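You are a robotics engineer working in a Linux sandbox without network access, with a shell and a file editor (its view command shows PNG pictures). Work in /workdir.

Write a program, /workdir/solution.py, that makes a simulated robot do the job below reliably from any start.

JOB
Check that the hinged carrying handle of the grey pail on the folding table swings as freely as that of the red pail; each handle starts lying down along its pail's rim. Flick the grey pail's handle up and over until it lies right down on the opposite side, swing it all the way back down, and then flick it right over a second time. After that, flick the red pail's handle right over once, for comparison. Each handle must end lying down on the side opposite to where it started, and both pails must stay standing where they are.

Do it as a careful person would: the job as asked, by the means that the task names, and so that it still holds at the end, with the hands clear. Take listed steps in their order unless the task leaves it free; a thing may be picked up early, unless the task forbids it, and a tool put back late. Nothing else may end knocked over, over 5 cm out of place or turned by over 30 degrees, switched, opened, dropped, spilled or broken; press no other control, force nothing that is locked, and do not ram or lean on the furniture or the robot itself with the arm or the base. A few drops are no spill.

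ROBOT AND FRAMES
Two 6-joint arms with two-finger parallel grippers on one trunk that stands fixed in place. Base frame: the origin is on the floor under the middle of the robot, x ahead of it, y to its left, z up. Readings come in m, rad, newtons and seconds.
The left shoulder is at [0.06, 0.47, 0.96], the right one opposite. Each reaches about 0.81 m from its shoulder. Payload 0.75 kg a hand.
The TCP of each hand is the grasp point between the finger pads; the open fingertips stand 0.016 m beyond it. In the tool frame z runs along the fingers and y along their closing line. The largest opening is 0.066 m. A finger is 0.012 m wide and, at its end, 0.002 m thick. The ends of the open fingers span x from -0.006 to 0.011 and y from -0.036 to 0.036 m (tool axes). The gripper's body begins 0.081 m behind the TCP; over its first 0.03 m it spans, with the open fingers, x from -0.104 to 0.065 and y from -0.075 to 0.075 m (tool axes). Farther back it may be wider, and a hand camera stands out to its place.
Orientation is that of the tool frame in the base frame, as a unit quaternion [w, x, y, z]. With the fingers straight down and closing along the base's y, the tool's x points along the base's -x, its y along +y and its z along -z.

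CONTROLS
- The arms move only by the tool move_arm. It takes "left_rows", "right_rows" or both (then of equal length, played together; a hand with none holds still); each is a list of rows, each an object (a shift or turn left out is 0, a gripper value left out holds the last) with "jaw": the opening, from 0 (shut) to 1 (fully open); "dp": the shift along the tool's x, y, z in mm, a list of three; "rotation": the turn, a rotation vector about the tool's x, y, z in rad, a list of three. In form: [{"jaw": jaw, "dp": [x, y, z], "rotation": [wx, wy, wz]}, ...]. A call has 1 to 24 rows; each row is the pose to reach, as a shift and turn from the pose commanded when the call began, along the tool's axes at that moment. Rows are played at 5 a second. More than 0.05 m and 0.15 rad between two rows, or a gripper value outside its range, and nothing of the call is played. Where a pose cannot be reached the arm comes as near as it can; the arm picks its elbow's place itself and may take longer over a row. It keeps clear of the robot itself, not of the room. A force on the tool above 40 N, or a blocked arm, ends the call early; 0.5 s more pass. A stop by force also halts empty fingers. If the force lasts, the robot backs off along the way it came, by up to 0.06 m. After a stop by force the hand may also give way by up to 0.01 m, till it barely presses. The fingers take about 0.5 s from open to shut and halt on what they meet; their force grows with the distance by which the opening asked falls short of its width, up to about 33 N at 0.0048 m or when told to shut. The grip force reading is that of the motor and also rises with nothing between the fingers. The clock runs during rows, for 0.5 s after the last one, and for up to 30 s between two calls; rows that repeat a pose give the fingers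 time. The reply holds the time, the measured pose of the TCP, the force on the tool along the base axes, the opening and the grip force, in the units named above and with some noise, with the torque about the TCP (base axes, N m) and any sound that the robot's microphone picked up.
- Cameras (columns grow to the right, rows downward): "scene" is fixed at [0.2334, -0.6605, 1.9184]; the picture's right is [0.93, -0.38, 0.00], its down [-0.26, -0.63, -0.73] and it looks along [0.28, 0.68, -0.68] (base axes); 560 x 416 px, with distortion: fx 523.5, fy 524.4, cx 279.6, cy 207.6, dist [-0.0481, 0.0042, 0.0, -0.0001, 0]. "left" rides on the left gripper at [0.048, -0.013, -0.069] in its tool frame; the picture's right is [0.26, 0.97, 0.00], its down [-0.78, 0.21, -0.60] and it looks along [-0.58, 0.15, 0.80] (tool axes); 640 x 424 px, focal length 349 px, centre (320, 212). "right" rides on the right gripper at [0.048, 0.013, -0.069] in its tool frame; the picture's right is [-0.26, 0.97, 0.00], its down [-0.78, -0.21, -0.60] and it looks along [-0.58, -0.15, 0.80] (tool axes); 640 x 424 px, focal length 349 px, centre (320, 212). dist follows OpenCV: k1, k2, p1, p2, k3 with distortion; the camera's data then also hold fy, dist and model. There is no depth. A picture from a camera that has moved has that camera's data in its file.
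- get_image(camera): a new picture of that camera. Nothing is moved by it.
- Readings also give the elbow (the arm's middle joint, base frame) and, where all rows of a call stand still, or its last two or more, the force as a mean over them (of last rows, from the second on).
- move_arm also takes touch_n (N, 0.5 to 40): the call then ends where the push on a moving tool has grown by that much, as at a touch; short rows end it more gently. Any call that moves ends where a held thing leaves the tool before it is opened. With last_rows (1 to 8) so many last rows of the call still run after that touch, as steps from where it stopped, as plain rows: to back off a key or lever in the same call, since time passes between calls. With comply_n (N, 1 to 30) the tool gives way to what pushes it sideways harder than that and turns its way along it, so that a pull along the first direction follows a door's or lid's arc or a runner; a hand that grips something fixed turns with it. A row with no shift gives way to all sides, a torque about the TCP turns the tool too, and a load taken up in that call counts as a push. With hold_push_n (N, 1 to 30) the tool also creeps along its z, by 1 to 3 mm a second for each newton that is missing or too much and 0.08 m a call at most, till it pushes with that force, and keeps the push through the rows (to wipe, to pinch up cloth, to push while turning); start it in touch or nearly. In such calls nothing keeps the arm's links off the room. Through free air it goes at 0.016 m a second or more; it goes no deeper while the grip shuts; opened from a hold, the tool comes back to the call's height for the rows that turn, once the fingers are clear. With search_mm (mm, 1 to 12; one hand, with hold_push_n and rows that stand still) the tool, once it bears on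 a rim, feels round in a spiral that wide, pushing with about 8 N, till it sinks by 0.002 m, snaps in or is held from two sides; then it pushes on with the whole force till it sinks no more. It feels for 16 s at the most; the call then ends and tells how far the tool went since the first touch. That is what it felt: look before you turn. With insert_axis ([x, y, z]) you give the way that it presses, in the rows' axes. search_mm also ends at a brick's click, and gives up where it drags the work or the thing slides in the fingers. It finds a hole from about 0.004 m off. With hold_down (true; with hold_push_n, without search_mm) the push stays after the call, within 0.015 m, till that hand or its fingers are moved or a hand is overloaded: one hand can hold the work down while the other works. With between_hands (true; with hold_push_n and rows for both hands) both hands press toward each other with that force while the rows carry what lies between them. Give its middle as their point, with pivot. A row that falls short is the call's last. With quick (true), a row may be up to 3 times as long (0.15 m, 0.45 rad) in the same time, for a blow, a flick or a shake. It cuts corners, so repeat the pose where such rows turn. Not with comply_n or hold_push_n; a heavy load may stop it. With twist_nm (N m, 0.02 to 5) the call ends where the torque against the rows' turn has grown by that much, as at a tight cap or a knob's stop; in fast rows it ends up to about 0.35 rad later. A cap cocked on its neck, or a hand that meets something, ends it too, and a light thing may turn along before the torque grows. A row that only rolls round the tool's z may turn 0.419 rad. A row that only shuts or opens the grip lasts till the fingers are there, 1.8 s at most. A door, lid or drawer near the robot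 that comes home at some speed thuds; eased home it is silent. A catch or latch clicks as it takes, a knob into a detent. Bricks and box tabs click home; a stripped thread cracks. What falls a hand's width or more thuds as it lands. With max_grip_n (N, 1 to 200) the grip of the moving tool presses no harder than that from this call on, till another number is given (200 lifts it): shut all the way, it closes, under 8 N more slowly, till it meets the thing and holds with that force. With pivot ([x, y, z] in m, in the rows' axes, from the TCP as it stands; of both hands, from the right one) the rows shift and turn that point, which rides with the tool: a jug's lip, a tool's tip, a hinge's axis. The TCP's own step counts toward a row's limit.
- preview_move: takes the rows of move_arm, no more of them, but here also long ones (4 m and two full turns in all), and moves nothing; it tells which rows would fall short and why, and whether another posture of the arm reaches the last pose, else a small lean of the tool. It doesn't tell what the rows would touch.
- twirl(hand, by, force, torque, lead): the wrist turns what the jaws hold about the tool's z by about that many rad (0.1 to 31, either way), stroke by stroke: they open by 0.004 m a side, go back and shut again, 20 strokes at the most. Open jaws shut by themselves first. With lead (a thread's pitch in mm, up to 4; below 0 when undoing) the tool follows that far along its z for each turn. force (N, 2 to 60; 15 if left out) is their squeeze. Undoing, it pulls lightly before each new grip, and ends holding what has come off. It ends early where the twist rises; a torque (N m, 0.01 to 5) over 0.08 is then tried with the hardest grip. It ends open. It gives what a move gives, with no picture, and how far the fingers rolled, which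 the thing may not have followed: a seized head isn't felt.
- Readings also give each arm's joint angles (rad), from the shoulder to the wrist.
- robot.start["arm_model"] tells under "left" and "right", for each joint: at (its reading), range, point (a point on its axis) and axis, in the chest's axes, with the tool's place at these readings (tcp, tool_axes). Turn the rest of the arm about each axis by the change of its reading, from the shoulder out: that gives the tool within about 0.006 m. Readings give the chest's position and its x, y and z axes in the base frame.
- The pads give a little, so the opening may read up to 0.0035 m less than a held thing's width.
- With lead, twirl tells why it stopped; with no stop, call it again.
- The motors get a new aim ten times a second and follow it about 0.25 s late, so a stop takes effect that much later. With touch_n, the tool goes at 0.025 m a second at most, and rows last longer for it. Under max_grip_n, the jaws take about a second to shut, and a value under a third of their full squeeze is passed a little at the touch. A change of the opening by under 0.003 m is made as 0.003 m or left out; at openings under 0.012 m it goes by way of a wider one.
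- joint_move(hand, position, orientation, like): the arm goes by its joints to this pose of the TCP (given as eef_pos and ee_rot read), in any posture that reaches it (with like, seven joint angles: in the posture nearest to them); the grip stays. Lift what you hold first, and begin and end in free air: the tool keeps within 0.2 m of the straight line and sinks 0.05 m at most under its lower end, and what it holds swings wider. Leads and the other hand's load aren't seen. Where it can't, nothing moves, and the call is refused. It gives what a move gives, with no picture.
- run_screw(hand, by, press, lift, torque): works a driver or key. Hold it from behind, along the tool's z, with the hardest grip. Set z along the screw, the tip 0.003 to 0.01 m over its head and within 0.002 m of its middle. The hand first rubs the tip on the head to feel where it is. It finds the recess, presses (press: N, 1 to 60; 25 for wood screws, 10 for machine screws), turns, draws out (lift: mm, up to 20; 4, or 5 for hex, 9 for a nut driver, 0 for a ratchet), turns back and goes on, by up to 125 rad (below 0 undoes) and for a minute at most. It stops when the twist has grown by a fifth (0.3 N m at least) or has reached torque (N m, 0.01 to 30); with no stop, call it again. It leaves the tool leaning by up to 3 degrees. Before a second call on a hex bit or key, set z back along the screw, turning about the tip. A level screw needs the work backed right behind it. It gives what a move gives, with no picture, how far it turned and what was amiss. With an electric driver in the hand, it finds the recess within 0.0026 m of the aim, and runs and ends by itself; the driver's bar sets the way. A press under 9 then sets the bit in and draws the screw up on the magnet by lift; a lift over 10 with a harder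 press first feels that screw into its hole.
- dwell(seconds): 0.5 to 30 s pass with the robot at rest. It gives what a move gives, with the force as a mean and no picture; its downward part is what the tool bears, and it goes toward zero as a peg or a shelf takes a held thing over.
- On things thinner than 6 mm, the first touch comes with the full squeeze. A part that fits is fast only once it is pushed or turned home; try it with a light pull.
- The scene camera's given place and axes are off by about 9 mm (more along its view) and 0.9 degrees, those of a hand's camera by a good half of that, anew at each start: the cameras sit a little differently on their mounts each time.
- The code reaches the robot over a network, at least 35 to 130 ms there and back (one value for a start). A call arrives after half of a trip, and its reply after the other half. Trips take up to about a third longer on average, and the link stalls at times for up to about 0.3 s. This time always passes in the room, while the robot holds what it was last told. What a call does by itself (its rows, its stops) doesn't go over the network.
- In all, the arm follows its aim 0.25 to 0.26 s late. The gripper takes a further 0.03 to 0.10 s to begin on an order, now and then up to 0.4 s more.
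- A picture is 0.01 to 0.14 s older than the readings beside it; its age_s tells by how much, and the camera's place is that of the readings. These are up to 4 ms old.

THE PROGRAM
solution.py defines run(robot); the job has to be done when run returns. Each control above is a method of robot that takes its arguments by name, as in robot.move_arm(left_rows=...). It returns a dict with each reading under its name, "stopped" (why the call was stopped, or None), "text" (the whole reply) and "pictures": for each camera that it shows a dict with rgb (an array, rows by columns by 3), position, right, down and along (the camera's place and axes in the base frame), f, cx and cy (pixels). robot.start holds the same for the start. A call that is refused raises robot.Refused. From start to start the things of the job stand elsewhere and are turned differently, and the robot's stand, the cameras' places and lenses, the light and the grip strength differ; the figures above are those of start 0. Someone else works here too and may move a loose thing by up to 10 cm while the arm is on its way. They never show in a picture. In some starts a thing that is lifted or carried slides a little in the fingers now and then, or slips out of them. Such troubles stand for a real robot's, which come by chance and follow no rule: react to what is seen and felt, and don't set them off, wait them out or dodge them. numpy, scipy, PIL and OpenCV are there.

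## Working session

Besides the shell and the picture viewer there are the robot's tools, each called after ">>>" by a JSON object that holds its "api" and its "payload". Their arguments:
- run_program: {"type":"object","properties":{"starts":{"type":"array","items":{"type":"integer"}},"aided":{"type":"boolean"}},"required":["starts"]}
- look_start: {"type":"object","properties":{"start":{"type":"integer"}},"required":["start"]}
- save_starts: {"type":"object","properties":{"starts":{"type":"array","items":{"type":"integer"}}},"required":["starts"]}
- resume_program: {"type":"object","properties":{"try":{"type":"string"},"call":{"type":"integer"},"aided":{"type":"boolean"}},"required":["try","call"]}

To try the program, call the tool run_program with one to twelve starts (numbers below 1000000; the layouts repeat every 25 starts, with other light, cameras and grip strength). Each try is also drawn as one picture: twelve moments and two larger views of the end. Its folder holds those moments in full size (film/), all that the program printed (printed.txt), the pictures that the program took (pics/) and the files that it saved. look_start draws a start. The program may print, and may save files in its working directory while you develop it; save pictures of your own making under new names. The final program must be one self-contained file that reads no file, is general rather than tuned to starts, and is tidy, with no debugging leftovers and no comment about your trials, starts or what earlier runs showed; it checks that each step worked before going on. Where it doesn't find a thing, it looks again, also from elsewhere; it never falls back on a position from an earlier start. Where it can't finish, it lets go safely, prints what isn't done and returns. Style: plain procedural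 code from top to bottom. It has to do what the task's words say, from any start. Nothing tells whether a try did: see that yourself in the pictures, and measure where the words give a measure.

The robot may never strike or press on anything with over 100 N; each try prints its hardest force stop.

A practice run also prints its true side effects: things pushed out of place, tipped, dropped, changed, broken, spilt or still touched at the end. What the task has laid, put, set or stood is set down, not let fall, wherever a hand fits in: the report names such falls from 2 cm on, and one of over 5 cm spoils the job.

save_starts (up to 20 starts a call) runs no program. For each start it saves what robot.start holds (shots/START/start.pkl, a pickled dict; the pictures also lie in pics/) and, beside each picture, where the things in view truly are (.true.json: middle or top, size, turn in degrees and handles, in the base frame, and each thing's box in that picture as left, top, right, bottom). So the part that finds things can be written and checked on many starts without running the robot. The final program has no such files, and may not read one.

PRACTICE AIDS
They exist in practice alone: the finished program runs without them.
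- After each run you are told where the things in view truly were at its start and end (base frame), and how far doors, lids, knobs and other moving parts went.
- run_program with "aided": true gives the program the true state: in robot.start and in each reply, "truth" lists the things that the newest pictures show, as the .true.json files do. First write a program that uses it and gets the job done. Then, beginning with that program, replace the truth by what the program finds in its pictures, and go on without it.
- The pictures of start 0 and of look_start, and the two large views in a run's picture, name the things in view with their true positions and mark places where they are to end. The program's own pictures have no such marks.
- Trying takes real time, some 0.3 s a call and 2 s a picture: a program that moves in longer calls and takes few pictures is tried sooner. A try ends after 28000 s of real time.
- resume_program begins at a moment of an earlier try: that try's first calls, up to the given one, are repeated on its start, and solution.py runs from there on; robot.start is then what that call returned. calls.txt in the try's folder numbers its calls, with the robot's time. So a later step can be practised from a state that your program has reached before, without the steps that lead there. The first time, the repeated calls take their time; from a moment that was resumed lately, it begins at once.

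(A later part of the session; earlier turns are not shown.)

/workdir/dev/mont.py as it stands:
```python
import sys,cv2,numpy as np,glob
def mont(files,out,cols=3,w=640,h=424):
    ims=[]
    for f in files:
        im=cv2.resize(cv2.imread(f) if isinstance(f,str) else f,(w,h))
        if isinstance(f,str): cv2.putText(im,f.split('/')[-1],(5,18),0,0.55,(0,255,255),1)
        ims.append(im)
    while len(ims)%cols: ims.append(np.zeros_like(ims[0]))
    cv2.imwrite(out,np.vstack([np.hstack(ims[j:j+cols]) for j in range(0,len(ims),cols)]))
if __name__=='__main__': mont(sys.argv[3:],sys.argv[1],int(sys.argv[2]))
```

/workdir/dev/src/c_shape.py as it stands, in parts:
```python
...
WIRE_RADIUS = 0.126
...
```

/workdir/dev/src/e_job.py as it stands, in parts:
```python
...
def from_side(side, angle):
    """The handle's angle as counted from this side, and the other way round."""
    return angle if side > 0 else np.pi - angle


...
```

```bash
cd /workdir/dev; cat src/d_plan.py; cat src/b_arm.py
```

```text
# ---------------------------------------------------------------- planning
# A way to swing a handle names the end of the hinge, the finger and the wrist's branch, and holds a table.
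# For five angles of the handle, the table tells how far round from the hinge the finger touches the wire,
# at what angle it crosses the wire, and how far it is tilted like a hook. The farther from the hinge
# the finger pushes, the less it drags the light pail.

WORK_MIDDLE = np.array([0.55, 0.0, 1.1])
WIRE_TOUCH, CORNER_RADIUS, TIP_LEAD, STAND_OFF = 0.003, 0.1228, 0.03, 0.09
HINGE_FRICTION, FINGER_FRICTION = 0.19, 0.6
INFEASIBLE = 1000
WAY_ANGLES = np.radians([24, 48, 72, 96, 120])
WAY_LOW = np.radians([[20, 18, -8], [25, 14, -12], [30, 14, -25], [30, 14, -40], [30, 14, -10]])
WAY_HIGH = np.radians([[58, 85, 25], [58, 90, 30], [58, 90, 35], [60, 100, 35], [62, 110, 40]])
FINGER_POINTS = [(-0.012, 0.034, -0.012), (0.014, 0.034, -0.012), (-0.022, 0.036, -0.04), (0.02, 0.036, -0.04),
                 (-0.022, 0.058, -0.04), (0.02, 0.058, -0.04)]
BODY_POINTS = [(-0.04, 0.075, -0.081), (0.03, 0.075, -0.081), (-0.04, 0.075, -0.11), (0.03, 0.075, -0.11),
               (-0.04, 0.025, -0.081), (0.065, 0.028, -0.062), (0.065, 0.028, -0.095), (-0.07, 0.027, -0.085),
               (-0.104, 0.027, -0.095), (-0.104, 0.027, -0.15), (-0.065, 0.027, -0.15), (0.03, 0.03, -0.135),
               (0.03, 0.03, -0.17), (-0.03, 0.03, -0.17)]
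HAND_POINTS = np.array([(x, side * y, z) for x, y, z in [(0.003, 0.035, FINGER_END)] + FINGER_POINTS + BODY_POINTS
                        for side in (1, -1)])
FOREARM_PARTS = np.array([0, 0.3, 0.55, 0.72, 0.87, 1])[:, None]


def other_arm(world, arm):
    return next(one for one in world['arms'] if one is not arm)


def clearance(world, arm, q, active=None, ahead=None):
    """Least distance of the hand and forearm from the robot, the table, the pails and the active pail's handle.

    That handle may be anywhere on its arc, unless the fingertips are at it and ahead is the normal of its plane.
    """
    place, axes, elbow, wrist = arm_pose(arm, q)
    hand = HAND_POINTS if ahead is None else HAND_POINTS[2:]
    points = np.concatenate([place[..., None, :] + hand @ np.swapaxes(axes, -1, -2),
                             elbow[..., None, :] + FOREARM_PARTS * (wrist - elbow)[..., None, :]], -2)
    other = other_arm(world, arm)
    gap = np.minimum(np.hypot(np.maximum(points[..., 0], 0), points[..., 1]) - 0.14,
                     np.linalg.norm(points - arm_pose(other, other['home'])[0] - 0.1 * Z, axis=-1) - 0.14)
    for pail in world['pails']:
        offset = points - (pail['pose'][:3] if pail['found'] else WORK_MIDDLE)
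        flat, up = np.hypot(offset[..., 0], offset[..., 1]), offset[..., 2]
        roller = 0.011 * np.exp(-(offset @ about(Z, pail['pose'][3]) @ Y / 0.055) ** 2)
        out = flat - (LIP_RADIUS + roller + WALL_SLOPE * np.minimum(up + 0.04, 0) if pail['found'] else 0.37)
        body = np.where((out > 0) & (up > 0.008), np.hypot(out, up - 0.008), np.maximum(out, up - 0.008)) - 0.012
        gap = np.minimum(np.minimum(gap, body + 0.005 * (pail is active)), up - FOOT_HEIGHT - 0.05)
        if pail is active and ahead is None:
            gap = np.minimum(gap, np.hypot(flat, np.maximum(up, 0)) - 0.135)
        elif pail is active:
            before = (offset * ahead[..., None, :]).sum(-1)
            gap = np.minimum(gap, np.maximum(np.sqrt(flat ** 2 + up ** 2 - before ** 2) - 0.122, np.abs(before) - 0.02))
    return (gap - np.r_[np.zeros(len(hand)), np.full(len(FOREARM_PARTS), 0.037)]).min(-1)


def read_table(table, angles):
    """The place on the wire, the crossing and the hook at these angles of the handle."""
    knots = np.arange(len(WAY_ANGLES))
    shares = np.maximum(1 - np.abs(np.interp(angles, WAY_ANGLES, knots)[..., None] - knots), 0)
    return np.moveaxis(shares @ table, -1, 0)


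def handle_axes(pail, side, angles):
    """The directions of the handle's bow and of its travel when it is raised from this side."""
    angles, lying = np.asarray(angles)[..., None], side * about(Z, pail['pose'][3]) @ X
    return np.cos(angles) * lying + np.sin(angles) * Z, np.cos(angles) * Z - np.sin(angles) * lying


def inner_corner(side, way):
    """The corner of the pushing fingertip that is nearest to the pail, along the tool's x."""
    return FINGER_CORNERS[int(side * way['end'] * way['finger'] < 0)]


def swing_pose(pail, side, way, angles, backs=0.0, reach_in=0.0):
    """Poses of the TCP with the handle raised from this side by angles, drawn back along the fingers by backs."""
    around, cross, hook = read_table(way['table'], angles)[..., None]
    (bow, ahead), hinge = handle_axes(pail, side, angles), way['end'] * about(Z, pail['pose'][3]) @ Y
    outward, along = np.sin(around) * bow + np.cos(around) * hinge, np.cos(around) * bow - np.sin(around) * hinge
    face, inward = np.cos(hook) * ahead + np.sin(hook) * outward, np.sin(hook) * ahead - np.cos(hook) * outward
    face, along = unit(face - TIP_LEAD * along), unit(along + TIP_LEAD * face)
    z = np.cos(cross) * along + np.sin(cross) * inward
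    x = np.cross(way['finger'] * face, z)
    first_around, first_hook = way['table'][..., :1, :1], way['table'][..., :1, 2:]
    depth = ((WIRE_RADIUS - WIRE_TOUCH * np.sin(first_hook) - CORNER_RADIUS + reach_in) / np.cos(first_hook)
             + 0.022 * np.maximum(around - first_around, 0) + 0.01 * np.maximum(np.minimum(first_hook, 0) - hook, 0))
    corner = pail['pose'][:3] + WIRE_RADIUS * outward - WIRE_TOUCH * face + depth * inward
    place = corner - inner_corner(side, way) * x + FINGER_FACE * face - (FINGER_END + np.asarray(backs)[..., None]) * z
    return place, np.stack([x, way['finger'] * face, z], -1)


def wire_angle(way, height):
    """The handle's angle at which the wire is at this height where the finger takes it."""
    return np.arcsin(height / (WIRE_RADIUS * np.sin(way['table'][..., 0, 0])))


def swing_range(way, raised):
    """The angles between which the finger goes: from safely behind the wire till well past the top."""
    first = raised - wire_angle(way, 0.009)
    return first, np.maximum(WAY_ANGLES[-1], first + 0.7)


def drag_on_pail(table, angles):
    """The moment that would spin the pail about the far side of its foot, in units of the handle's weight moment."""
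    around, _, hook = read_table(table, angles)
    push, foot = (np.cos(angles) + HINGE_FRICTION) / (WIRE_RADIUS * np.sin(around)), wall_radius(FOOT_HEIGHT)
    relief = FINGER_FRICTION * (WIRE_RADIUS + foot * np.cos(around)) + 1.5 * np.tan(hook) * foot * np.sin(around)
    return push * (np.sin(angles) * (WIRE_RADIUS * np.cos(around) + foot) - np.cos(angles) * relief)


def way_terms(world, arm, pail, side, raised, way):
    """For each of the way's tables, how far it misses each wish, and each need; a need is met up to 1."""
    first, last = swing_range(way, raised)
    angles = first[:, None] + (last - first)[:, None] * np.r_[0, 0, np.linspace(0, 1, 17), 1]
    place, axes = swing_pose(pail, side, way, angles, np.r_[STAND_OFF, 0.04, np.zeros(17), 0.05])
    q = arm_joints(arm, place, axes, way['branch'])
    reach = np.linalg.norm(place - HAND * axes[..., 2] - arm['shoulder'], axis=-1)
    room = np.minimum(joint_room(arm, q), 1)
    gap = clearance(world, arm, q, pail, handle_axes(pail, side, angles)[1])
    # The free finger goes ahead of the wire: it has to clear the lip, and to let the handle fall past it.
    leading = place + axes @ [inner_corner(side, way), FINGER_FACE * way['finger'], FINGER_END] - pail['pose'][:3]
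    lip_gap = np.hypot(np.hypot(leading[..., 0], leading[..., 1]) - 0.12, np.maximum(leading[..., 2] - 0.015, 0))
    fall_gap = np.linalg.norm(leading[:, -4:], axis=-1) - WIRE_RADIUS
    travel = np.linalg.norm(np.diff(q, axis=1), axis=-1)
    head_on = (unit(axes[:, 2] @ (arm['mount'][0] - FINGER_END * Z)) * unit(place[:, 2] - pail['pose'][:3])).sum(1)
    around, cross, hook = np.moveaxis(np.degrees(way['table']), -1, 0)
    slide = np.diff(around)
    good_hold = [(54 - around[:, :1]) / 14, (50 - cross) / [17, 50, 60, 60, 60], (18 - hook) / [15, 15, 25, 50, 60],
                 np.minimum(hook[:, :2], 0) / 4]
    smooth = [slide / 22, np.minimum(slide[:, :3], 0), np.diff(cross) / 45, np.diff(hook) / 40, 0.6 * travel]
    excesses = [(drag_on_pail(way['table'], angles) - 0.5) / 0.12,
                (32 - around[:, :1]) / 2,  # lifted close to the hinge, the handle tilts the pail
                (head_on[:, None] - 0.6) / 0.3,  # seen head on, the gap to the pail doesn't show
                0.6 * np.tanh((reach - 0.57) / 0.015), (0.2 - room) / 0.3,
                (0.02 - gap) / 0.03, (0.008 - fall_gap) / 0.015]
    needs = [(reach - 0.599) / 0.0015, (0.015 - room) / 0.015, (travel - 0.6) / 0.1,
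             (0.005 - gap) / 0.002, (0.012 - lip_gap) / 0.002, (0.005 - fall_gap[:, -2:]) / 0.002]
    return np.hstack(good_hold + smooth + [np.hstack(excesses).clip(0)]), np.hstack(needs).clip(0)


def plan_swing(world, arm, pail, side, raised):
    """The best way for this arm, with its cost."""
    def terms(way, tables):
        return way_terms(world, arm, pail, side, raised, dict(way, table=tables.reshape(-1, *WAY_LOW.shape)))

    def misses(tables, way):
        wishes, needs = terms(way, tables)
        return np.c_[wishes, 4 * np.log1p(needs)].squeeze()

    def rates(table, way):
        near = misses(table + 1e-4 * np.eye(table.size + 1, table.size), way)
        return (near[:-1] - near[-1]).T / 1e-4

    parts = np.random.default_rng(0).uniform(size=(300, 2, 3))
    guesses, starts, ways = WAY_LOW + (WAY_HIGH - WAY_LOW) * np.linspace(parts[:, 0], parts[:, 1], 5, axis=1), [], []
    for end, finger, branch in itertools.product((1, -1), repeat=3):
        way = {'arm': arm, 'end': end, 'finger': finger, 'branch': branch}
        costs = np.square(misses(guesses, way)).sum(1)
        starts += [(costs[best] * (1 + rank), guesses[best], way) for rank, best in enumerate(np.argsort(costs)[:3])]
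    for _, guess, way in sorted(starts, key=lambda start: start[0])[:10]:
        fit = least_squares(misses, guess.ravel(), rates, (WAY_LOW.ravel(), WAY_HIGH.ravel()), args=(way,),
                            ftol=1e-5, max_nfev=120)
        cost = 2 * fit.cost + 2 * (way['branch'] < 0) + INFEASIBLE * (terms(way, fit.x)[1].max() > 1)
        ways.append(dict(way, table=fit.x.reshape(WAY_LOW.shape), cost=cost))
    return min(ways, key=lambda way: way['cost'])


def minimise(costs_of, values, low, high, rounds):
    """The least cost and its values, by the cross-entropy method from these first guesses."""
    random, best = np.random.default_rng(0), (np.inf, None)
    for _ in range(rounds):
        costs = costs_of(values)
        if costs.min() < best[0]:
            best = costs.min(), values[costs.argmin()]
        top = values[np.argsort(costs)[:20]]
        scatter = random.normal(size=(200,) + top.shape[1:]) * (0.7 * top.std(0) + 0.01)
        values = np.clip(top[random.integers(20, size=200)] + scatter, low, high)
    return best


def look_joints(world, arm, target, wishes, active=None):
    """Joints that show a pail at target past the fingers, from near one of the wished places, or None."""
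    random = np.random.default_rng(0)
    offsets = random.normal(size=(8000, 3)) * 0.08
    eyes = np.asarray(wishes)[random.integers(len(wishes), size=8000)] + offsets
    along = unit(target - eyes)
    right = unit(np.cross(along, Z))
    cameras = (np.stack([right, np.cross(along, right), along], -1) @ about(Z, random.uniform(-np.pi, np.pi, 8000))
               @ about(X, random.uniform(-0.3, 0, 8000)))
    axes = cameras @ arm['mount'][1].T
    q = arm_joints(arm, eyes - axes @ arm['mount'][0], axes)
    far_enough = np.linalg.norm(target - eyes, axis=1) > 0.29
    good = far_enough & (joint_room(arm, q) > 0.1) & (clearance(world, arm, q, active) > 0.06)
    if not good.any():
        return None
    ring = about(Z, np.arange(16) * np.pi / 8) @ X
    points = target + np.r_[0.13 * ring, 0.09 * ring[::4] + FOOT_HEIGHT * Z]
    image = prepare(arm['pictures'][0], arm['free'])
    shown = pick(image['free'], project(image, (eyes[good, None], cameras[good]), points)).mean(1)
    costs = (offsets[good] ** 2).sum(1) / 0.08 ** 2 + 0.6 * np.abs(q[good] - arm['q']).sum(1) - 10 * shown
    return q[good][costs.argmin()]


def transit(robot, world, arm, goal, active=None):
    """Go to these joints through free air, by way of two other postures. Returns whether the arm got there."""
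    ends, random = np.array([arm['q'] + arm['error'], goal]), np.random.default_rng(0)
    end_gaps, end_places = clearance(world, arm, ends, active), arm_pose(arm, ends)[0]

    def paths_via(vias):
        stops = [ends[0], vias[:, 0], vias[:, 1], ends[1]]
        return np.concatenate([np.linspace(first, last, 12, axis=1) for first, last in zip(stops, stops[1:])], 1)

    def costs_of(vias):
        paths = paths_via(vias)
        from_ends = np.linalg.norm(arm_pose(arm, paths)[0][:, :, None] - end_places, axis=-1)
        lack = np.minimum((end_gaps + 0.25 * from_ends).min(-1), 0.06) - clearance(world, arm, paths, active)
        return np.linalg.norm(np.diff(paths, axis=1), axis=-1).sum(1) + 150 * lack.max(1).clip(0)

    low, high = JOINT_LOW + arm['error'] + 0.03, JOINT_HIGH + arm['error'] - 0.03
    scatter = (random.normal(size=(500, 2, 6)) * 0.4 - [0, 0.3, 0, 0, 0, 0]) * np.linspace(0, 1, 500)[:, None, None]
    vias = minimise(costs_of, np.clip(np.linspace(*ends, 4)[1:3] + scatter, low, high), low, high, 8)[1]
    gap = clearance(world, arm, paths_via(vias[None]), active).min()
    note('transit', arm['hand'], 'gap', gap, 'ends', end_gaps)  #DEV
    return gap > min(*end_gaps, 0.015) - 0.005 and follow(robot, arm, np.r_[vias, [goal]])

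# ---------------------------------------------------------------- the arms
# Joints: base turn, upper arm from the vertical, elbow bend, forearm roll, wrist bend, hand roll.

UPPER_ARM, FOREARM, HAND = 0.3059, 0.3, 0.2
JOINT_LOW = np.array([-2.2, -1.5, 0.25, -2.95, -1.5, -2.95])
JOINT_HIGH = np.array([2.2, 1.38, 2.75, 2.95, 2.12, 2.95])


def arm_pose(arm, q):
    """Place and axes of the TCP, and the places of the elbow and the wrist."""
    upper = about(Z, q[..., 0]) @ about(Y, q[..., 1])
    fore = upper @ about(Y, q[..., 2])
    axes = fore @ about(Z, q[..., 3]) @ about(Y, q[..., 4]) @ about(Z, q[..., 5])
    elbow = arm['shoulder'] + UPPER_ARM * upper[..., 2]
    wrist = elbow + FOREARM * fore[..., 2]
    return wrist + HAND * axes[..., 2], axes, elbow, wrist


def arm_joints(arm, place, axes, branch=1):
    """Joint angles for a pose of the TCP, or the nearest one in reach; branch is the sign of the wrist's bend."""
    w = place - HAND * axes[..., 2] - arm['shoulder']
    bend = np.arccos(np.clip(((w ** 2).sum(-1) - UPPER_ARM ** 2 - FOREARM ** 2) / (2 * UPPER_ARM * FOREARM), -1, 1))
    base = np.arctan2(w[..., 1], w[..., 0])
    upper = (np.arctan2(np.hypot(w[..., 0], w[..., 1]), w[..., 2])
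             - np.arctan2(FOREARM * np.sin(bend), UPPER_ARM + FOREARM * np.cos(bend)))
    m = np.swapaxes(about(Z, base) @ about(Y, upper + bend), -1, -2) @ axes
    return np.stack([base, upper, bend, np.arctan2(branch * m[..., 1, 2], branch * m[..., 0, 2]),
                     branch * np.arccos(np.clip(m[..., 2, 2], -1, 1)),
                     np.arctan2(branch * m[..., 2, 1], -branch * m[..., 2, 0])], -1)


def joint_room(arm, q):
    """How far the joints are from their limits, and the wrist from being straight."""
    q = q - arm['error']
    return np.minimum(np.minimum(q - JOINT_LOW, JOINT_HIGH - q).min(-1), np.abs(q[..., 4]) - 0.2)


def read_pose(reply, hand):
    w, x, y, z = reply[hand + '_ee_rot']
    return np.array(reply[hand + '_eef_pos'], float), Rotation.from_quat([x, y, z, w]).as_matrix()


def new_arm(robot, hand):
    """An arm: its read joints q, their last aim, the way they last went and the offset at which they settle."""
    side = 1 if hand == 'left' else -1
    arm = {'hand': hand, 'side': side,
           'shoulder': np.array(robot.start['chest position']) + [0.06, 0.47 * side, 0]}
    arm['q'] = arm['home'] = arm['aim'] = arm_joints(arm, *read_pose(robot.start, hand))
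    arm['way'] = np.zeros(6)
    arm['offset'] = np.zeros(6)
    return arm


def gravity_load(arm, q):
    """Lever of the arm's weight about each joint."""
    place, _, elbow, wrist = arm_pose(arm, q + 1e-4 * np.r_[np.zeros((1, 6)), np.eye(6)])
    height = (1.57 * elbow + wrist + 1.35 * (place - wrist))[:, 2]
    return (height[0] - height[1:]) / 1e-4


def hold_back(arm, q):
    """How far each joint sags off its aim, and how far friction makes it trail."""
    load = gravity_load(arm, q)
    return (load * [0, 0.023, 0, 0.025, 0.01, 0],
            np.abs(load) * [0, 0.012, 0, 0, 0, 0] + [0.0027, 0.01, 0.0065, 0.0025, 0.0036, 0.0025])


def play(robot, arm, aims):
    """Send joint aims as rows of tool poses. Returns False if the arm was stopped or held back."""
    rows, last = [], arm['aim']
    for aim in aims:
        change = np.abs(aim - last)
        count = max(1, int(np.ceil(max(change.sum() / 0.14, change @ [0.8, 0.8, 0.5, 0.2, 0.2, 0] / 0.048))))
        rows += list(np.linspace(last, aim, count + 1)[1:])
        last = aim
    for first in range(0, len(rows), 24):
        part = np.array(rows[first:first + 24])
        place0, axes0 = arm_pose(arm, arm['aim'])[:2]
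        places, axes = arm_pose(arm, part)[:2]
        reply = robot.move_arm(**{arm['hand'] + '_rows': [
            {'jaw': 1.0, 'dp': (1000 * (p - place0) @ axes0).tolist(), 'rotation': rotvec(axes0.T @ a).tolist()}
            for p, a in zip(places, axes)]})
        branch = 1 if reply[arm['hand'] + '_joint angles'][5] >= 0 else -1
        arm['q'] = arm_joints(arm, *read_pose(reply, arm['hand']), branch)
        arm['aim'] = arm_joints(arm, places[-1], axes[-1], branch)
        LOG.append(dict(kind='move', hand=arm['hand'], aim=arm['aim'], q=arm['q'], way=arm['way'], rows=part, reply={k: v for k, v in reply.items() if k != 'pictures'}))  #DEV
        if reply['stopped']:
            note('STOP', reply['stopped'][:80], arm['q'].round(2), (arm['q'] - arm['aim']).round(3))  #DEV
            arm['aim'], arm['way'] = arm['q'], np.zeros(6)
            return False
        if np.abs(arm['q'] - arm['aim'])[:3].max() > 0.12:
            note('STOP lag', arm['q'].round(2), (arm['q'] - arm['aim']).round(3))  #DEV
            return False
    return True


def nearest_on(arm, path):
    """The index of the place on a path of joints that the arm is nearest to."""
    return np.abs(path - arm['error'] - arm['q']).sum(1).argmin()


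def follow(robot, arm, path, tries=3):
    """Lead the joints along a path, with each aim set ahead by what friction and sag hold back."""
    aims, last = [], arm['q']
    for q in path - arm['error']:
        sag, friction = hold_back(arm, q)
        moves = np.abs(q - last) > 0.002
        way = np.where(moves, np.sign(q - last), arm['way'])
        if not aims and (way != arm['way']).any():
            aims.append(arm['aim'] + (way - arm['way']) * friction)
        aims.append(q - arm['offset'] - sag + way * friction)
        last, arm['way'] = np.where(moves, q, last), way
    if not play(robot, arm, aims + aims[-1:]):
        # With the elbow nearly straight, the joints' friction alone can read as enough force for a stop.
        return tries > 1 and arm['q'][2] < 0.7 and follow(robot, arm, path[nearest_on(arm, path):], tries - 1)
    miss = arm['q'] + arm['error'] - path[-1]
    LOG[-1].update(want=path[-1] - arm['error'], offset=arm['offset'].copy(), err=arm_pose(arm, arm['q'])[0] - arm_pose(arm, path[-1] - arm['error'])[0])  #DEV
    if np.abs(miss).max() > 0.15:
        note('! miss', miss)  #DEV
        return False
    arm['offset'] += 0.7 * np.clip(miss, -0.04, 0.04)
    return True
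```

```bash
cd /workdir/dev; cat src/c_find.py; cat moment.py; ls ../runs/03[3-6]_start23; ls ../runs/030_start23 ../runs/030_start23/pics | head -100
```

```text
# ---------------------------------------------------------------- knowing where things are
# One Kalman filter holds the errors of each arm's joint readings and each pail's x, y, z and turn.

JOINT_DOUBT = np.array([0.018, 0.005, 0.006, 0.04, 0.025, 0.04])
VIEW_NOISE = np.diag(np.repeat([0.0004, 0.003], 3) ** 2)
GOOD_FIT = 0.13


def new_world(robot):
    """Both arms and both pails; an arm's error and a pail's pose are views of the filter's state."""
    state = np.zeros(20)
    spread = np.diag(np.r_[JOINT_DOUBT, JOINT_DOUBT, np.ones(8)] ** 2)
    world = {'state': state, 'spread': spread, 'arms': [], 'pails': []}
    for hand, first in (('left', 0), ('right', 6)):
        arm = dict(new_arm(robot, hand), error=state[first:first + 6], slots=np.arange(first, first + 6), looks=0)
        place, axes = read_pose(robot.start, hand)
        picture = robot.start['pictures'][hand]
        camera = np.c_[picture['right'], picture['down'], picture['along']]
        arm['drawn mount'] = (picture['position'] - place) @ axes, turn(rotvec(axes.T @ camera))
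        arm['pictures'] = [picture]
        calibrate_camera(arm, arm['pictures'])
        world['arms'].append(arm)
    for colour, first in (('grey', 12), ('red', 16)):
        world['pails'].append({'colour': colour, 'pose': state[first:first + 4], 'slots': np.arange(first, first + 4),
                               'found': False, 'turn known': False, 'angle': LYING, 'seen by': None})
    return world


def add_doubt(world, thing, doubt):
    world['spread'][thing['slots'], thing['slots']] += np.square(doubt)


def camera_view(arm, pose):
    """The view of the arm's camera in the frame of a pail with this pose."""
    place, axes = arm_pose(arm, arm['q'] + arm['error'])[:2]
    frame = about(Z, pose[3])
    return (place + axes @ arm['mount'][0] - pose[:3]) @ frame, frame.T @ axes @ arm['mount'][1]


def view_rates(world, arm, pail):
    """How the view of the pail changes with the filter's state."""
    view, rates = camera_view(arm, pail['pose']), np.zeros((6, len(world['state'])))
    for slot in np.r_[arm['slots'], pail['slots']]:
        world['state'][slot] += 1e-6
        rates[:, slot] = step_between(view, camera_view(arm, pail['pose'])) / 1e-6
        world['state'][slot] -= 1e-6
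    return rates


def expected_spread(world, arm, pail):
    rates = view_rates(world, arm, pail)
    return rates @ world['spread'] @ rates.T + VIEW_NOISE


def loose_spread(view, shift, tilt, spin):
    """Covariance of a view where the pail may be shifted, tilted and spun about its middle."""
    rates = np.block([[np.eye(3), np.cross(np.eye(3), view[0]).T], [np.zeros((3, 3)), np.eye(3)]])
    return rates @ np.diag(np.square([shift, shift, shift, tilt, tilt, spin])) @ rates.T


def absorb(world, arm, pail, fit):
    """Update the filter with a fitted view."""
    damping = np.linalg.inv(np.eye(6) + fit['information'] @ VIEW_NOISE)
    information, pull = damping @ fit['information'], damping @ fit['pull']
    before, known = world['state'].copy(), np.linalg.inv(world['spread'])
    for _ in range(4):
        rates, miss = view_rates(world, arm, pail), step_between(camera_view(arm, pail['pose']), fit['view'])
        world['spread'] = np.linalg.inv(known + rates.T @ information @ rates)
        world['state'] += world['spread'] @ (rates.T @ (information @ miss + pull) + known @ (before - world['state']))
    arm['looks'] += 1
    add_doubt(world, arm, 0.0007)
    add_doubt(world, pail, [0.0003, 0.0003, 0.0003, 0.002])


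def take_image(robot, arm):
    """A new picture from this hand. It also serves to calibrate the camera, while that is in doubt."""
    reply = robot.get_image(camera=arm['hand'])
    picture = reply['pictures'][arm['hand']]
    LOG.append(dict(kind='pic', hand=arm['hand'], P=picture, q=arm['q'], truth=reply.get('truth')))  #DEV
    if arm['mount score'] < 2 and len(arm['pictures']) < 5:
        arm['pictures'].append(picture)
        calibrate_camera(arm, arm['pictures'])
    return prepare(picture, arm['free'])


def edge_maps(image):
    """For eight directions of the normal, how much of an edge there is around each pixel."""
    down, right = np.gradient(image['log'], axis=(0, 1))
    maps = []
    for angle in np.arange(8) * np.pi / 8:
        slope = colour_slope((np.cos(angle) * right + np.sin(angle) * down).astype(np.float32))
        aside = colour_slope((np.cos(angle) * down - np.sin(angle) * right).astype(np.float32))
        edge = cv2.GaussianBlur(slope / (slope + 0.015 + 2 * aside) * image['free'], (0, 0), 1.2)
        edge = cv2.dilate(edge, np.ones((5, 5)))
        maps.append((cv2.GaussianBlur(edge, (0, 0), 2) - cv2.GaussianBlur(edge, (0, 0), 14)) * image['free'])
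    return np.array(maps)


def outline_scores(image, maps, view, places):
    """How well the picture shows the rim and the flanks of a pail at each place."""
    turns, heights = np.linspace(0, 2 * np.pi, 33), np.linspace(-0.05, -0.2, 8)[:, None]
    lines = [np.c_[LIP_RADIUS * np.cos(turns), LIP_RADIUS * np.sin(turns), np.full(33, 0.019)]]
    toward = (view[0] - places) * [1, 1, 0]
    ratio = np.minimum(wall_radius(view[0][2] - places[:, 2]) / np.linalg.norm(toward, axis=1), 1)[:, None]
    for side in (1, -1):
        flank = ratio * unit(toward) + side * np.sqrt(1 - ratio ** 2) * np.cross(Z, unit(toward))
        lines.append(flank[:, None] * wall_radius(heights) + heights * Z)
    scores = 0
    for line in lines:
        pixels = project(image, view, places[:, None] + line)
        run = np.diff(pixels, axis=1)
        column, row = np.moveaxis(np.rint(pixels[:, 1:] - run / 2).astype(int), -1, 0)
        inside = (column >= 0) & (column < maps.shape[2]) & (row >= 0) & (row < maps.shape[1])
        direction = np.rint(np.arctan2(run[..., 0], -run[..., 1]) * 8 / np.pi).astype(int) % 8
        weights = inside * np.sqrt(np.linalg.norm(run, axis=-1).clip(0, 40))
        scores = scores + (maps[direction, row * inside, column * inside] * weights).sum(1)
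    return scores


def likely_views(image, view, middle, reach):
    """The most likely places of a pail within reach of middle, each with the view from its frame."""
    steps = [np.arange(-r, r + 1e-6, step) for r, step in zip(reach, (0.009, 0.009, 0.018))]
    places = middle + np.stack(np.meshgrid(*steps), -1).reshape(-1, 3)
    rolled = [(view[0], view[1] @ about(Z, roll)) for roll in (0, -0.06, 0.06)]
    maps = edge_maps(image)
    scores = np.array([np.concatenate([outline_scores(image, maps, one, part) for part in np.array_split(places, 8)])
                       for one in rolled])
    rays, likely = unit(places - view[0]), []
    for _ in range(8):
        roll, best = np.unravel_index(scores.argmax(), scores.shape)
        likely.append((places[best], (view[0] - places[best], rolled[roll][1])))
        in_line = np.linalg.norm(rays - rays[best], axis=1) < 0.06
        scores[:, in_line & (np.linalg.norm(places - places[best], axis=1) < 0.07)] = -np.inf
    return likely


def colour_in(image, view):
    """The colour of the pail in this view: grey, red or neither."""
    ring = about(Z, np.linspace(0, 2 * np.pi, 24)) @ X
    body = np.r_[0.1 * ring, 0.08 * ring - 0.19 * Z]
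    inside = np.zeros(image['free'].shape, np.uint8)
    cv2.fillConvexPoly(inside, cv2.convexHull(project(image, view, body).astype(np.int32)), 1)
    colours = image['log'][(inside > 0) & (image['free'] > 0)]
    if len(colours) < 500:
        return None
    redness = np.median(colours[:, 0] - colours[:, 1])
    colour_in.info = redness, np.median(colours[:, 1] - colours[:, 2]), np.median(colours)  #DEV
    return 'red' if redness > 0.45 else 'grey' if abs(redness) < 0.3 else None


def spun(view, angle):
    frame = about(Z, angle)
    return view[0] @ frame, frame.T @ view[1]


def find_places(arm, image, middle, reach):
    """For each colour, the best fit of a pail's round outline within reach of middle."""
    found = {}
    for place, view in likely_views(image, camera_view(arm, np.zeros(4)), middle, reach):
        fit = fit_view(image, lambda eye: round_edges(eye, 0), view, loose_spread(view, 0.015, 0.04, 0.001))
        colour = colour_in(image, fit['view'])
        note('round', place, colour, fit['total'], fit['score'], getattr(colour_in, 'info', 0))  #DEV
        if fit['score'] > GOOD_FIT and fit['total'] > found.get(colour, {'total': 7})['total']:
            found[colour] = dict(fit, pose=np.r_[place, 0])
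    return found


def find_turn(image, round_fit, turns, angle):
    """The best fit of the whole pail among these turns, with its lead over the best at another turn."""
    totals = np.array([evidence(image, view, pail_edges(view[0], angle), 2)[0]
                       for view in (spun(round_fit['view'], spin) for spin in turns)])
    peaks = np.flatnonzero(totals == maximum_filter1d(totals, 13))
    fits = []
    for spin in turns[peaks[np.argsort(-totals[peaks])[:6]]]:
        view = spun(round_fit['view'], spin)
        fit = fit_view(image, lambda eye: pail_edges(eye, angle), view, loose_spread(view, 0.003, 0.015, 0.03))
        fits.append(dict(fit, pose=np.r_[round_fit['pose'][:3], spin]))
    fits.sort(key=lambda fit: -fit['total'])
    note('turn', [(round(np.degrees(f['pose'][3])), f['total'], f['score']) for f in fits[:3]])  #DEV
    return dict(fits[0], lead=fits[0]['total'] - max([fit['total'] for fit in fits[1:]], default=0))


def handle_angle(image, view):
    """The likeliest angle of the handle, which lies down by itself; None if the handle does not show."""
    angles = np.linspace(LYING, np.pi - LYING, 187)
    totals = np.array([evidence(image, view, handle_edges(view[0], angle))[0] for angle in angles])
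    note('angle', np.degrees(angles[totals.argmax()]), totals.max(), 'ends', totals[:3].max(), totals[-3:].max(), 'mid', totals[12:-12].max())  #DEV
    totals[1:-1] -= 3 + 3 * np.abs(np.cos(angles[1:-1]))
    return angles[totals.argmax()] if totals.max() > 1.5 else None

import pickle
def run(robot):
    pickle.dump([dict(robot.start), robot.get_image(camera='right')], open('moment.pkl', 'wb'))
../runs/033_start23:
calls.txt
film
film.png
moment.pkl
pics
printed.txt
solution.py

../runs/034_start23:
calls.txt
film
film.png
moment.pkl
pics
printed.txt
solution.py

../runs/035_start23:
calls.txt
film
film.png
moment.pkl
pics
printed.txt
solution.py

../runs/036_start23:
calls.txt
film
film.png
moment.pkl
pics
printed.txt
solution.py
../runs/030_start23:
calls.txt
film.png
printed.txt
solution.pyls: cannot access '../runs/030_start23/pics': No such file or directory
```

```bash
cd /workdir/dev; cat > mklift.py <<'EOF'
from lib import *
D=[]
for p in sorted(glob.glob('/workdir/runs/0[23]*/log.pkl')):
    run=p.split('/')[-2]
    if run<'021': continue
    L=pickle.load(open(p,'rb'))
    P=[l for l in L if l['kind']=='pic']
    for i,l in enumerate(P):
        for f in l.get('fits',[]):
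            if f['tag']!='lift': continue
            prev=P[i-1]; pf=prev['fits'][-1]
            side=1 if f['angle']<np.pi/2 else -1
            def slim(P): return {k:(np.asarray(v) if k=='rgb' else v) for k,v in P.items()}
            D.append(dict(run=run,i=i,P=slim(l['P']),mount=l['mount'],ekf=f['ekf'],view=f['view'],angle=f['angle'],way=f['way'],side=side,name=f['name'],
                true=None if not f['true'] else np.radians(90-f['true']['now']),prevP=slim(prev['P']),prevview=pf['ekf'],prevtag=pf['tag'],prevangle=pf['angle'],hand=l['hand']))
pickle.dump(D,open('/tmp/lifts.pkl','wb'))
print(len(D))
for d in D:
    s=WIRE_RADIUS*np.sin(d['way']['table'][0,0])*1e3
    h=s*np.sin(from_side(d['side'],d['angle']))
    t=None if d['true'] is None else s*np.sin(from_side(d['side'],d['true']))
    if t is None or abs(h-t)>3 or t<18 or h<18: print(d['run'],d['i'],d['name'],d['side'],'est %.1f'%h,'true',t and round(t,1),np.degrees(d['way']['table'][0]).round())
EOF
python mklift.py
```

```text
153Traceback (most recent call last):
  File "/workdir/dev/mklift.py", line 19, in <module>
    s=WIRE_RADIUS*np.sin(d['way']['table'][0,0])*1e3
                         ~~~~~~~~^^^^^^^^^
TypeError: tuple indices must be integers or slices, not str
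```

```bash
cd /workdir/dev; python - <<'EOF'
import pickle
D=pickle.load(open('/tmp/lifts.pkl','rb'))
import collections
print(collections.Counter((d['run'][:3],type(d['way']).__name__, d['true'] is None) for d in D))
print([d['way'] for d in D if not isinstance(d['way'],dict)][:2])
print([d['way'] for d in D if isinstance(d['way'],dict)][:1])
print([d['way'] for d in D if isinstance(d['way'],dict)][-1:])
EOF
```

```text
Counter({('027', 'dict', False): 44, ('025', 'dict', False): 31, ('026', 'dict', False): 28, ('024', 'dict', False): 20, ('021', 'tuple', False): 16, ('022', 'dict', False): 8, ('031', 'dict', False): 4, ('023', 'dict', False): 2})
[(1, -1, array([[0.92818032, 0.88457911, 0.24695026],
       [1.01229097, 0.78182936, 0.34060015],
       [1.01204001, 0.79807563, 0.29984417],
       [0.98211841, 0.91253539, 0.47658649]])), (1, -1, array([[0.89225848, 0.87193363, 0.26224965],
       [0.96433487, 0.82527922, 0.33416885],
       [1.01229097, 0.83275727, 0.35773301],
       [0.88145277, 0.8092497 , 0.39789225]]))]
[{'end': 1, 'finger': -1, 'branch': 1, 'table': array([[0.86072338, 0.76812891, 0.30521034],
       [0.87499535, 0.73500558, 0.30948932],
       [0.96788408, 0.76337534, 0.32449222],
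       [0.96778519, 0.89002276, 0.30485442],
       [0.95675879, 0.92927019, 0.3349444 ]]), 'cost': np.float64(0.9554021942042166)}]
[{'end': 1, 'finger': -1, 'branch': 1, 'table': array([[0.79999848, 0.74022184, 0.3019002 ],
       [0.86578619, 0.78139077, 0.31219851],
       [0.96021646, 0.77871661, 0.33553121],
       [0.96006683, 0.90849827, 0.30158733],
       [0.93937164, 0.95655028, 0.33082364]]), 'cost': np.float64(1.327147496264615)}]
```

```bash
cd /workdir/dev; sed -i "s/if run<'021': continue/if run<'022': continue/" mklift.py; python mklift.py; python - <<'EOF'
from lib import *
D=pickle.load(open('/tmp/lifts.pkl','rb'))
t=[WIRE_RADIUS*np.sin(d['way']['table'][0,0])*1e3*np.sin(from_side(d['side'],d['true'])) for d in D]
h=[WIRE_RADIUS*np.sin(d['way']['table'][0,0])*1e3*np.sin(from_side(d['side'],d['angle'])) for d in D]
print(np.sort(t).round(1)); print(np.sort(np.array(h)-t).round(1))
EOF
```

```text
137
022_start6 24 grey 1 est 17.1 true 17.1 [38. 18. 18.]
027_start102 29 grey 1 est 17.8 true 20.7 [52. 44. 19.]
[17.1 18.9 19.1 19.2 19.4 19.5 19.7 19.9 19.9 20.1 20.1 20.2 20.4 20.4 20.4 20.4 20.4 20.5 20.7 20.7 20.7 20.7 20.7 20.7 20.8 20.8 20.8 20.9 21.  21.  21.  21.2 21.2 21.2 21.3 21.3 21.3 21.3 21.4
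 21.5 21.6 21.6 21.6 21.7 21.7 21.7 21.7 21.8 21.9 21.9 21.9 21.9 21.9 22.  22.  22.  22.1 22.1 22.1 22.1 22.2 22.2 22.2 22.2 22.2 22.2 22.3 22.3 22.3 22.3 22.3 22.4 22.4 22.4 22.5 22.5 22.5 22.5
 22.5 22.5 22.6 22.6 22.6 22.7 22.7 22.8 22.8 22.8 22.8 22.9 22.9 22.9 23.  23.  23.  23.  23.  23.  23.1 23.1 23.1 23.1 23.1 23.1 23.1 23.1 23.1 23.2 23.2 23.2 23.2 23.3 23.3 23.3 23.4 23.5 23.6
 23.6 23.6 23.7 24.  24.1 24.1 24.1 24.2 24.3 24.7 24.8 24.8 24.9 25.1 25.2 25.6 25.6 26.6 27.2 27.2]
[-3.  -1.9 -1.8 -1.6 -1.5 -1.4 -1.3 -1.3 -1.2 -1.1 -1.1 -1.1 -1.  -1.  -1.  -1.  -1.  -0.9 -0.9 -0.8 -0.8 -0.8 -0.8 -0.8 -0.8 -0.8 -0.8 -0.7 -0.7 -0.7 -0.7 -0.7 -0.7 -0.7 -0.7 -0.7 -0.6 -0.6 -0.6
 -0.6 -0.6 -0.5 -0.5 -0.5 -0.5 -0.5 -0.5 -0.5 -0.5 -0.5 -0.4 -0.4 -0.4 -0.4 -0.4 -0.4 -0.4 -0.3 -0.3 -0.3 -0.3 -0.3 -0.3 -0.2 -0.2 -0.2 -0.2 -0.2 -0.2 -0.2 -0.2 -0.2 -0.2 -0.2 -0.2 -0.1 -0.1 -0.1
 -0.1 -0.1 -0.1 -0.1 -0.1 -0.  -0.   0.   0.   0.   0.1  0.1  0.1  0.1  0.1  0.1  0.1  0.1  0.1  0.2  0.2  0.2  0.2  0.2  0.2  0.2  0.2  0.2  0.2  0.2  0.3  0.3  0.3  0.3  0.3  0.3  0.4  0.4  0.4
  0.4  0.5  0.5  0.5  0.5  0.5  0.5  0.5  0.5  0.6  0.6  0.6  0.6  0.6  0.7  0.7  0.9  1.   1.3  1.6]
```

```bash
cd /workdir; sed -n 60,175p runs/030_start23/calls.txt | cut -c1-150; cat runs/030_start23/printed.txt
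```

```text
60 179.0 s move_arm
61 185.0 s move_arm
62 190.3 s move_arm
63 191.5 s move_arm
64 191.5 s get_image
65 203.5 s move_arm
66 208.9 s move_arm
67 210.1 s move_arm
68 216.1 s move_arm
69 220.0 s move_arm
70 220.1 s get_image
71 231.5 s move_arm
72 236.8 s move_arm
73 238.7 s move_arm
74 238.7 s get_image
75 241.4 s move_arm
76 241.5 s get_image
77 243.4 s move_arm
78 243.4 s get_image
79 245.4 s move_arm
80 246.7 s move_arm
81 246.8 s get_image
82 248.5 s move_arm
83 250.1 s move_arm
84 250.1 s get_image
85 254.9 s move_arm
86 257.4 s move_arm
87 263.5 s move_arm
88 267.1 s move_arm
89 267.1 s get_image
90 278.3 s move_arm
91 281.9 s move_arm
92 281.9 s get_image
93 284.6 s move_arm
94 284.7 s get_image
95 286.6 s move_arm
96 286.7 s get_image
97 288.4 s move_arm
98 289.8 s move_arm
99 289.8 s get_image
100 291.5 s move_arm
101 293.0 s move_arm
102 293.1 s get_image
103 298.0 s move_arm
104 300.5 s move_arm
105 306.6 s move_arm
106 310.0 s move_arm
107 310.1 s get_image
108 320.8 s move_arm
109 324.0 s move_arm
110 324.0 s get_image
111 326.7 s move_arm
112 326.8 s get_image
113 328.5 s move_arm
114 328.5 s get_image
115 330.2 s move_arm
116 331.6 s move_arm
117 331.6 s get_image
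118 333.4 s move_arm
119 334.9 s move_arm
120 335.0 s get_image
121 340.2 s move_arm
122 342.7 s move_arm
123 348.7 s move_arm
124 352.0 s move_arm
125 352.1 s get_image
126 362.8 s move_arm
127 366.2 s move_arm
128 366.2 s get_image
129 368.9 s move_arm
130 369.0 s get_image
131 370.7 s move_arm
132 370.8 s get_image
133 372.5 s move_arm
134 373.8 s move_arm
135 373.9 s get_image
136 375.6 s move_arm
137 376.9 s move_arm
138 377.0 s get_image
139 382.6 s move_arm
140 385.7 s move_arm
141 390.2 s move_arm
142 392.8 s move_arm
143 396.3 s move_arm
144 400.9 s move_arm
145 400.9 s get_image
146 411.4 s move_arm
147 414.1 s move_arm
148 414.2 s get_image
149 416.9 s move_arm
150 416.9 s get_image
151 418.8 s move_arm
152 418.9 s get_image
153 420.8 s move_arm
154 422.1 s move_arm
155 422.2 s get_image
156 423.9 s move_arm
157 425.2 s move_arm
158 425.3 s get_image
159 430.2 s move_arm
160 432.7 s move_arm
161 438.8 s move_arm
162 442.6 s move_arm
163 442.6 s get_image
164 454.4 s move_arm
165 457.8 s move_arm
166 457.8 s get_image
167 460.6 s move_arm
168 460.6 s get_image
169 462.5 s move_arm
170 462.6 s get_image
171 464.3 s move_arm
172 465.7 s move_arm
173 465.7 s get_image
174 467.4 s move_arm
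175 468.8 s move_arm
Done: flick the grey pail's handle over
Done: swing the grey pail's handle back
Done: flick the grey pail's handle over a second time
Done: flick the red pail's handle over
```

```bash
cd /workdir/dev; python - <<'EOF'
from lib import *
ims=[]
for r in (33,34,35,36):
    s,g=pickle.load(open('/workdir/runs/0%d_start23/moment.pkl'%r,'rb'))
    print(r,g['clock'],np.array(g['right_joint angles']),np.array(g['right_eef_pos']),g['right_force'])
    tr=g.get('truth'); tr=tr['things'] if isinstance(tr,dict) else tr
    print([ (t['name'],t.get('now'),t.get('pivot'),t.get('axis')) for t in tr or [] if 'handle' in t['name']])
    ims.append(np.asarray(g['pictures']['right']['rgb'])[:,:,::-1].copy())
mont(ims,'/tmp/v.png',2)
EOF
```

```text
Traceback (most recent call last):
  File "<stdin>", line 5, in <module>
KeyError: 'clock'
```

```bash
cd /workdir/dev; python - <<'EOF'
from lib import *
ims=[]
for r in (33,34,35,36):
    s,g=pickle.load(open('/workdir/runs/0%d_start23/moment.pkl'%r,'rb'))
    print(r,list(s),list(g))
    tr=g.get('truth'); tr=tr['things'] if isinstance(tr,dict) else tr
    print([ (t['name'],t.get('now'),t.get('pivot'),t.get('axis')) for t in tr or [] if 'handle' in t['name']])
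    ims.append(np.asarray(s['pictures']['right']['rgb'])[:,:,::-1].copy())
mont(ims,'/tmp/v.png',2)
EOF
```

```text
33 ['stopped', 'text', 'clock', 'left_eef_pos', 'left_ee_rot', 'left_force', 'left_ft_torque', 'left_width', 'left_finger_force', 'left_joint angles', 'left_elbow', 'right_eef_pos', 'right_ee_rot', 'right_force', 'right_ft_torque', 'right_width', 'right_finger_force', 'right_joint angles', 'right_elbow', 'chest position', 'chest axes', 'taken', 'truth', 'pictures', 'arm_model'] ['stopped', 'text', 'taken', 'truth', 'pictures']
[('well pail handle', 93.0, [0.557, 0.153, 1.1], [0.81, 0.58, 0.0]), ('flush pail handle', 93.0, [0.596, -0.201, 1.1], [-0.96, 0.28, 0.0])]
34 ['stopped', 'text', 'clock', 'left_eef_pos', 'left_ee_rot', 'left_force', 'left_ft_torque', 'left_width', 'left_finger_force', 'left_joint angles', 'left_elbow', 'right_eef_pos', 'right_ee_rot', 'right_force', 'right_ft_torque', 'right_width', 'right_finger_force', 'right_joint angles', 'right_elbow', 'chest position', 'chest axes', 'taken', 'truth', 'pictures', 'arm_model'] ['stopped', 'text', 'taken', 'truth', 'pictures']
[('well pail handle', 77.0, [0.555, 0.152, 1.1], [0.82, 0.57, 0.0]), ('flush pail handle', 93.0, [0.596, -0.201, 1.1], [-0.96, 0.28, 0.0])]
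35 ['stopped', 'text', 'clock', 'left_eef_pos', 'left_ee_rot', 'left_force', 'left_ft_torque', 'left_width', 'left_finger_force', 'left_joint angles', 'left_elbow', 'right_eef_pos', 'right_ee_rot', 'right_force', 'right_ft_torque', 'right_width', 'right_finger_force', 'right_joint angles', 'right_elbow', 'chest position', 'chest axes', 'taken', 'truth', 'pictures', 'arm_model'] ['stopped', 'text', 'taken', 'truth', 'pictures']
[('well pail handle', 77.1, [0.552, 0.148, 1.1], [0.83, 0.56, 0.0]), ('flush pail handle', 93.0, [0.596, -0.201, 1.1], [-0.96, 0.28, 0.0])]
36 ['stopped', 'text', 'clock', 'left_eef_pos', 'left_ee_rot', 'left_force', 'left_ft_torque', 'left_width', 'left_finger_force', 'left_joint angles', 'left_elbow', 'right_eef_pos', 'right_ee_rot', 'right_force', 'right_ft_torque', 'right_width', 'right_finger_force', 'right_joint angles', 'right_elbow', 'chest position', 'chest axes', 'taken', 'truth', 'pictures', 'arm_model'] ['stopped', 'text', 'taken', 'truth', 'pictures']
[('well pail handle', 76.8, [0.551, 0.145, 1.1], [0.83, 0.56, 0.0]), ('flush pail handle', 93.0, [0.596, -0.201, 1.1], [-0.96, 0.28, 0.0])]
```

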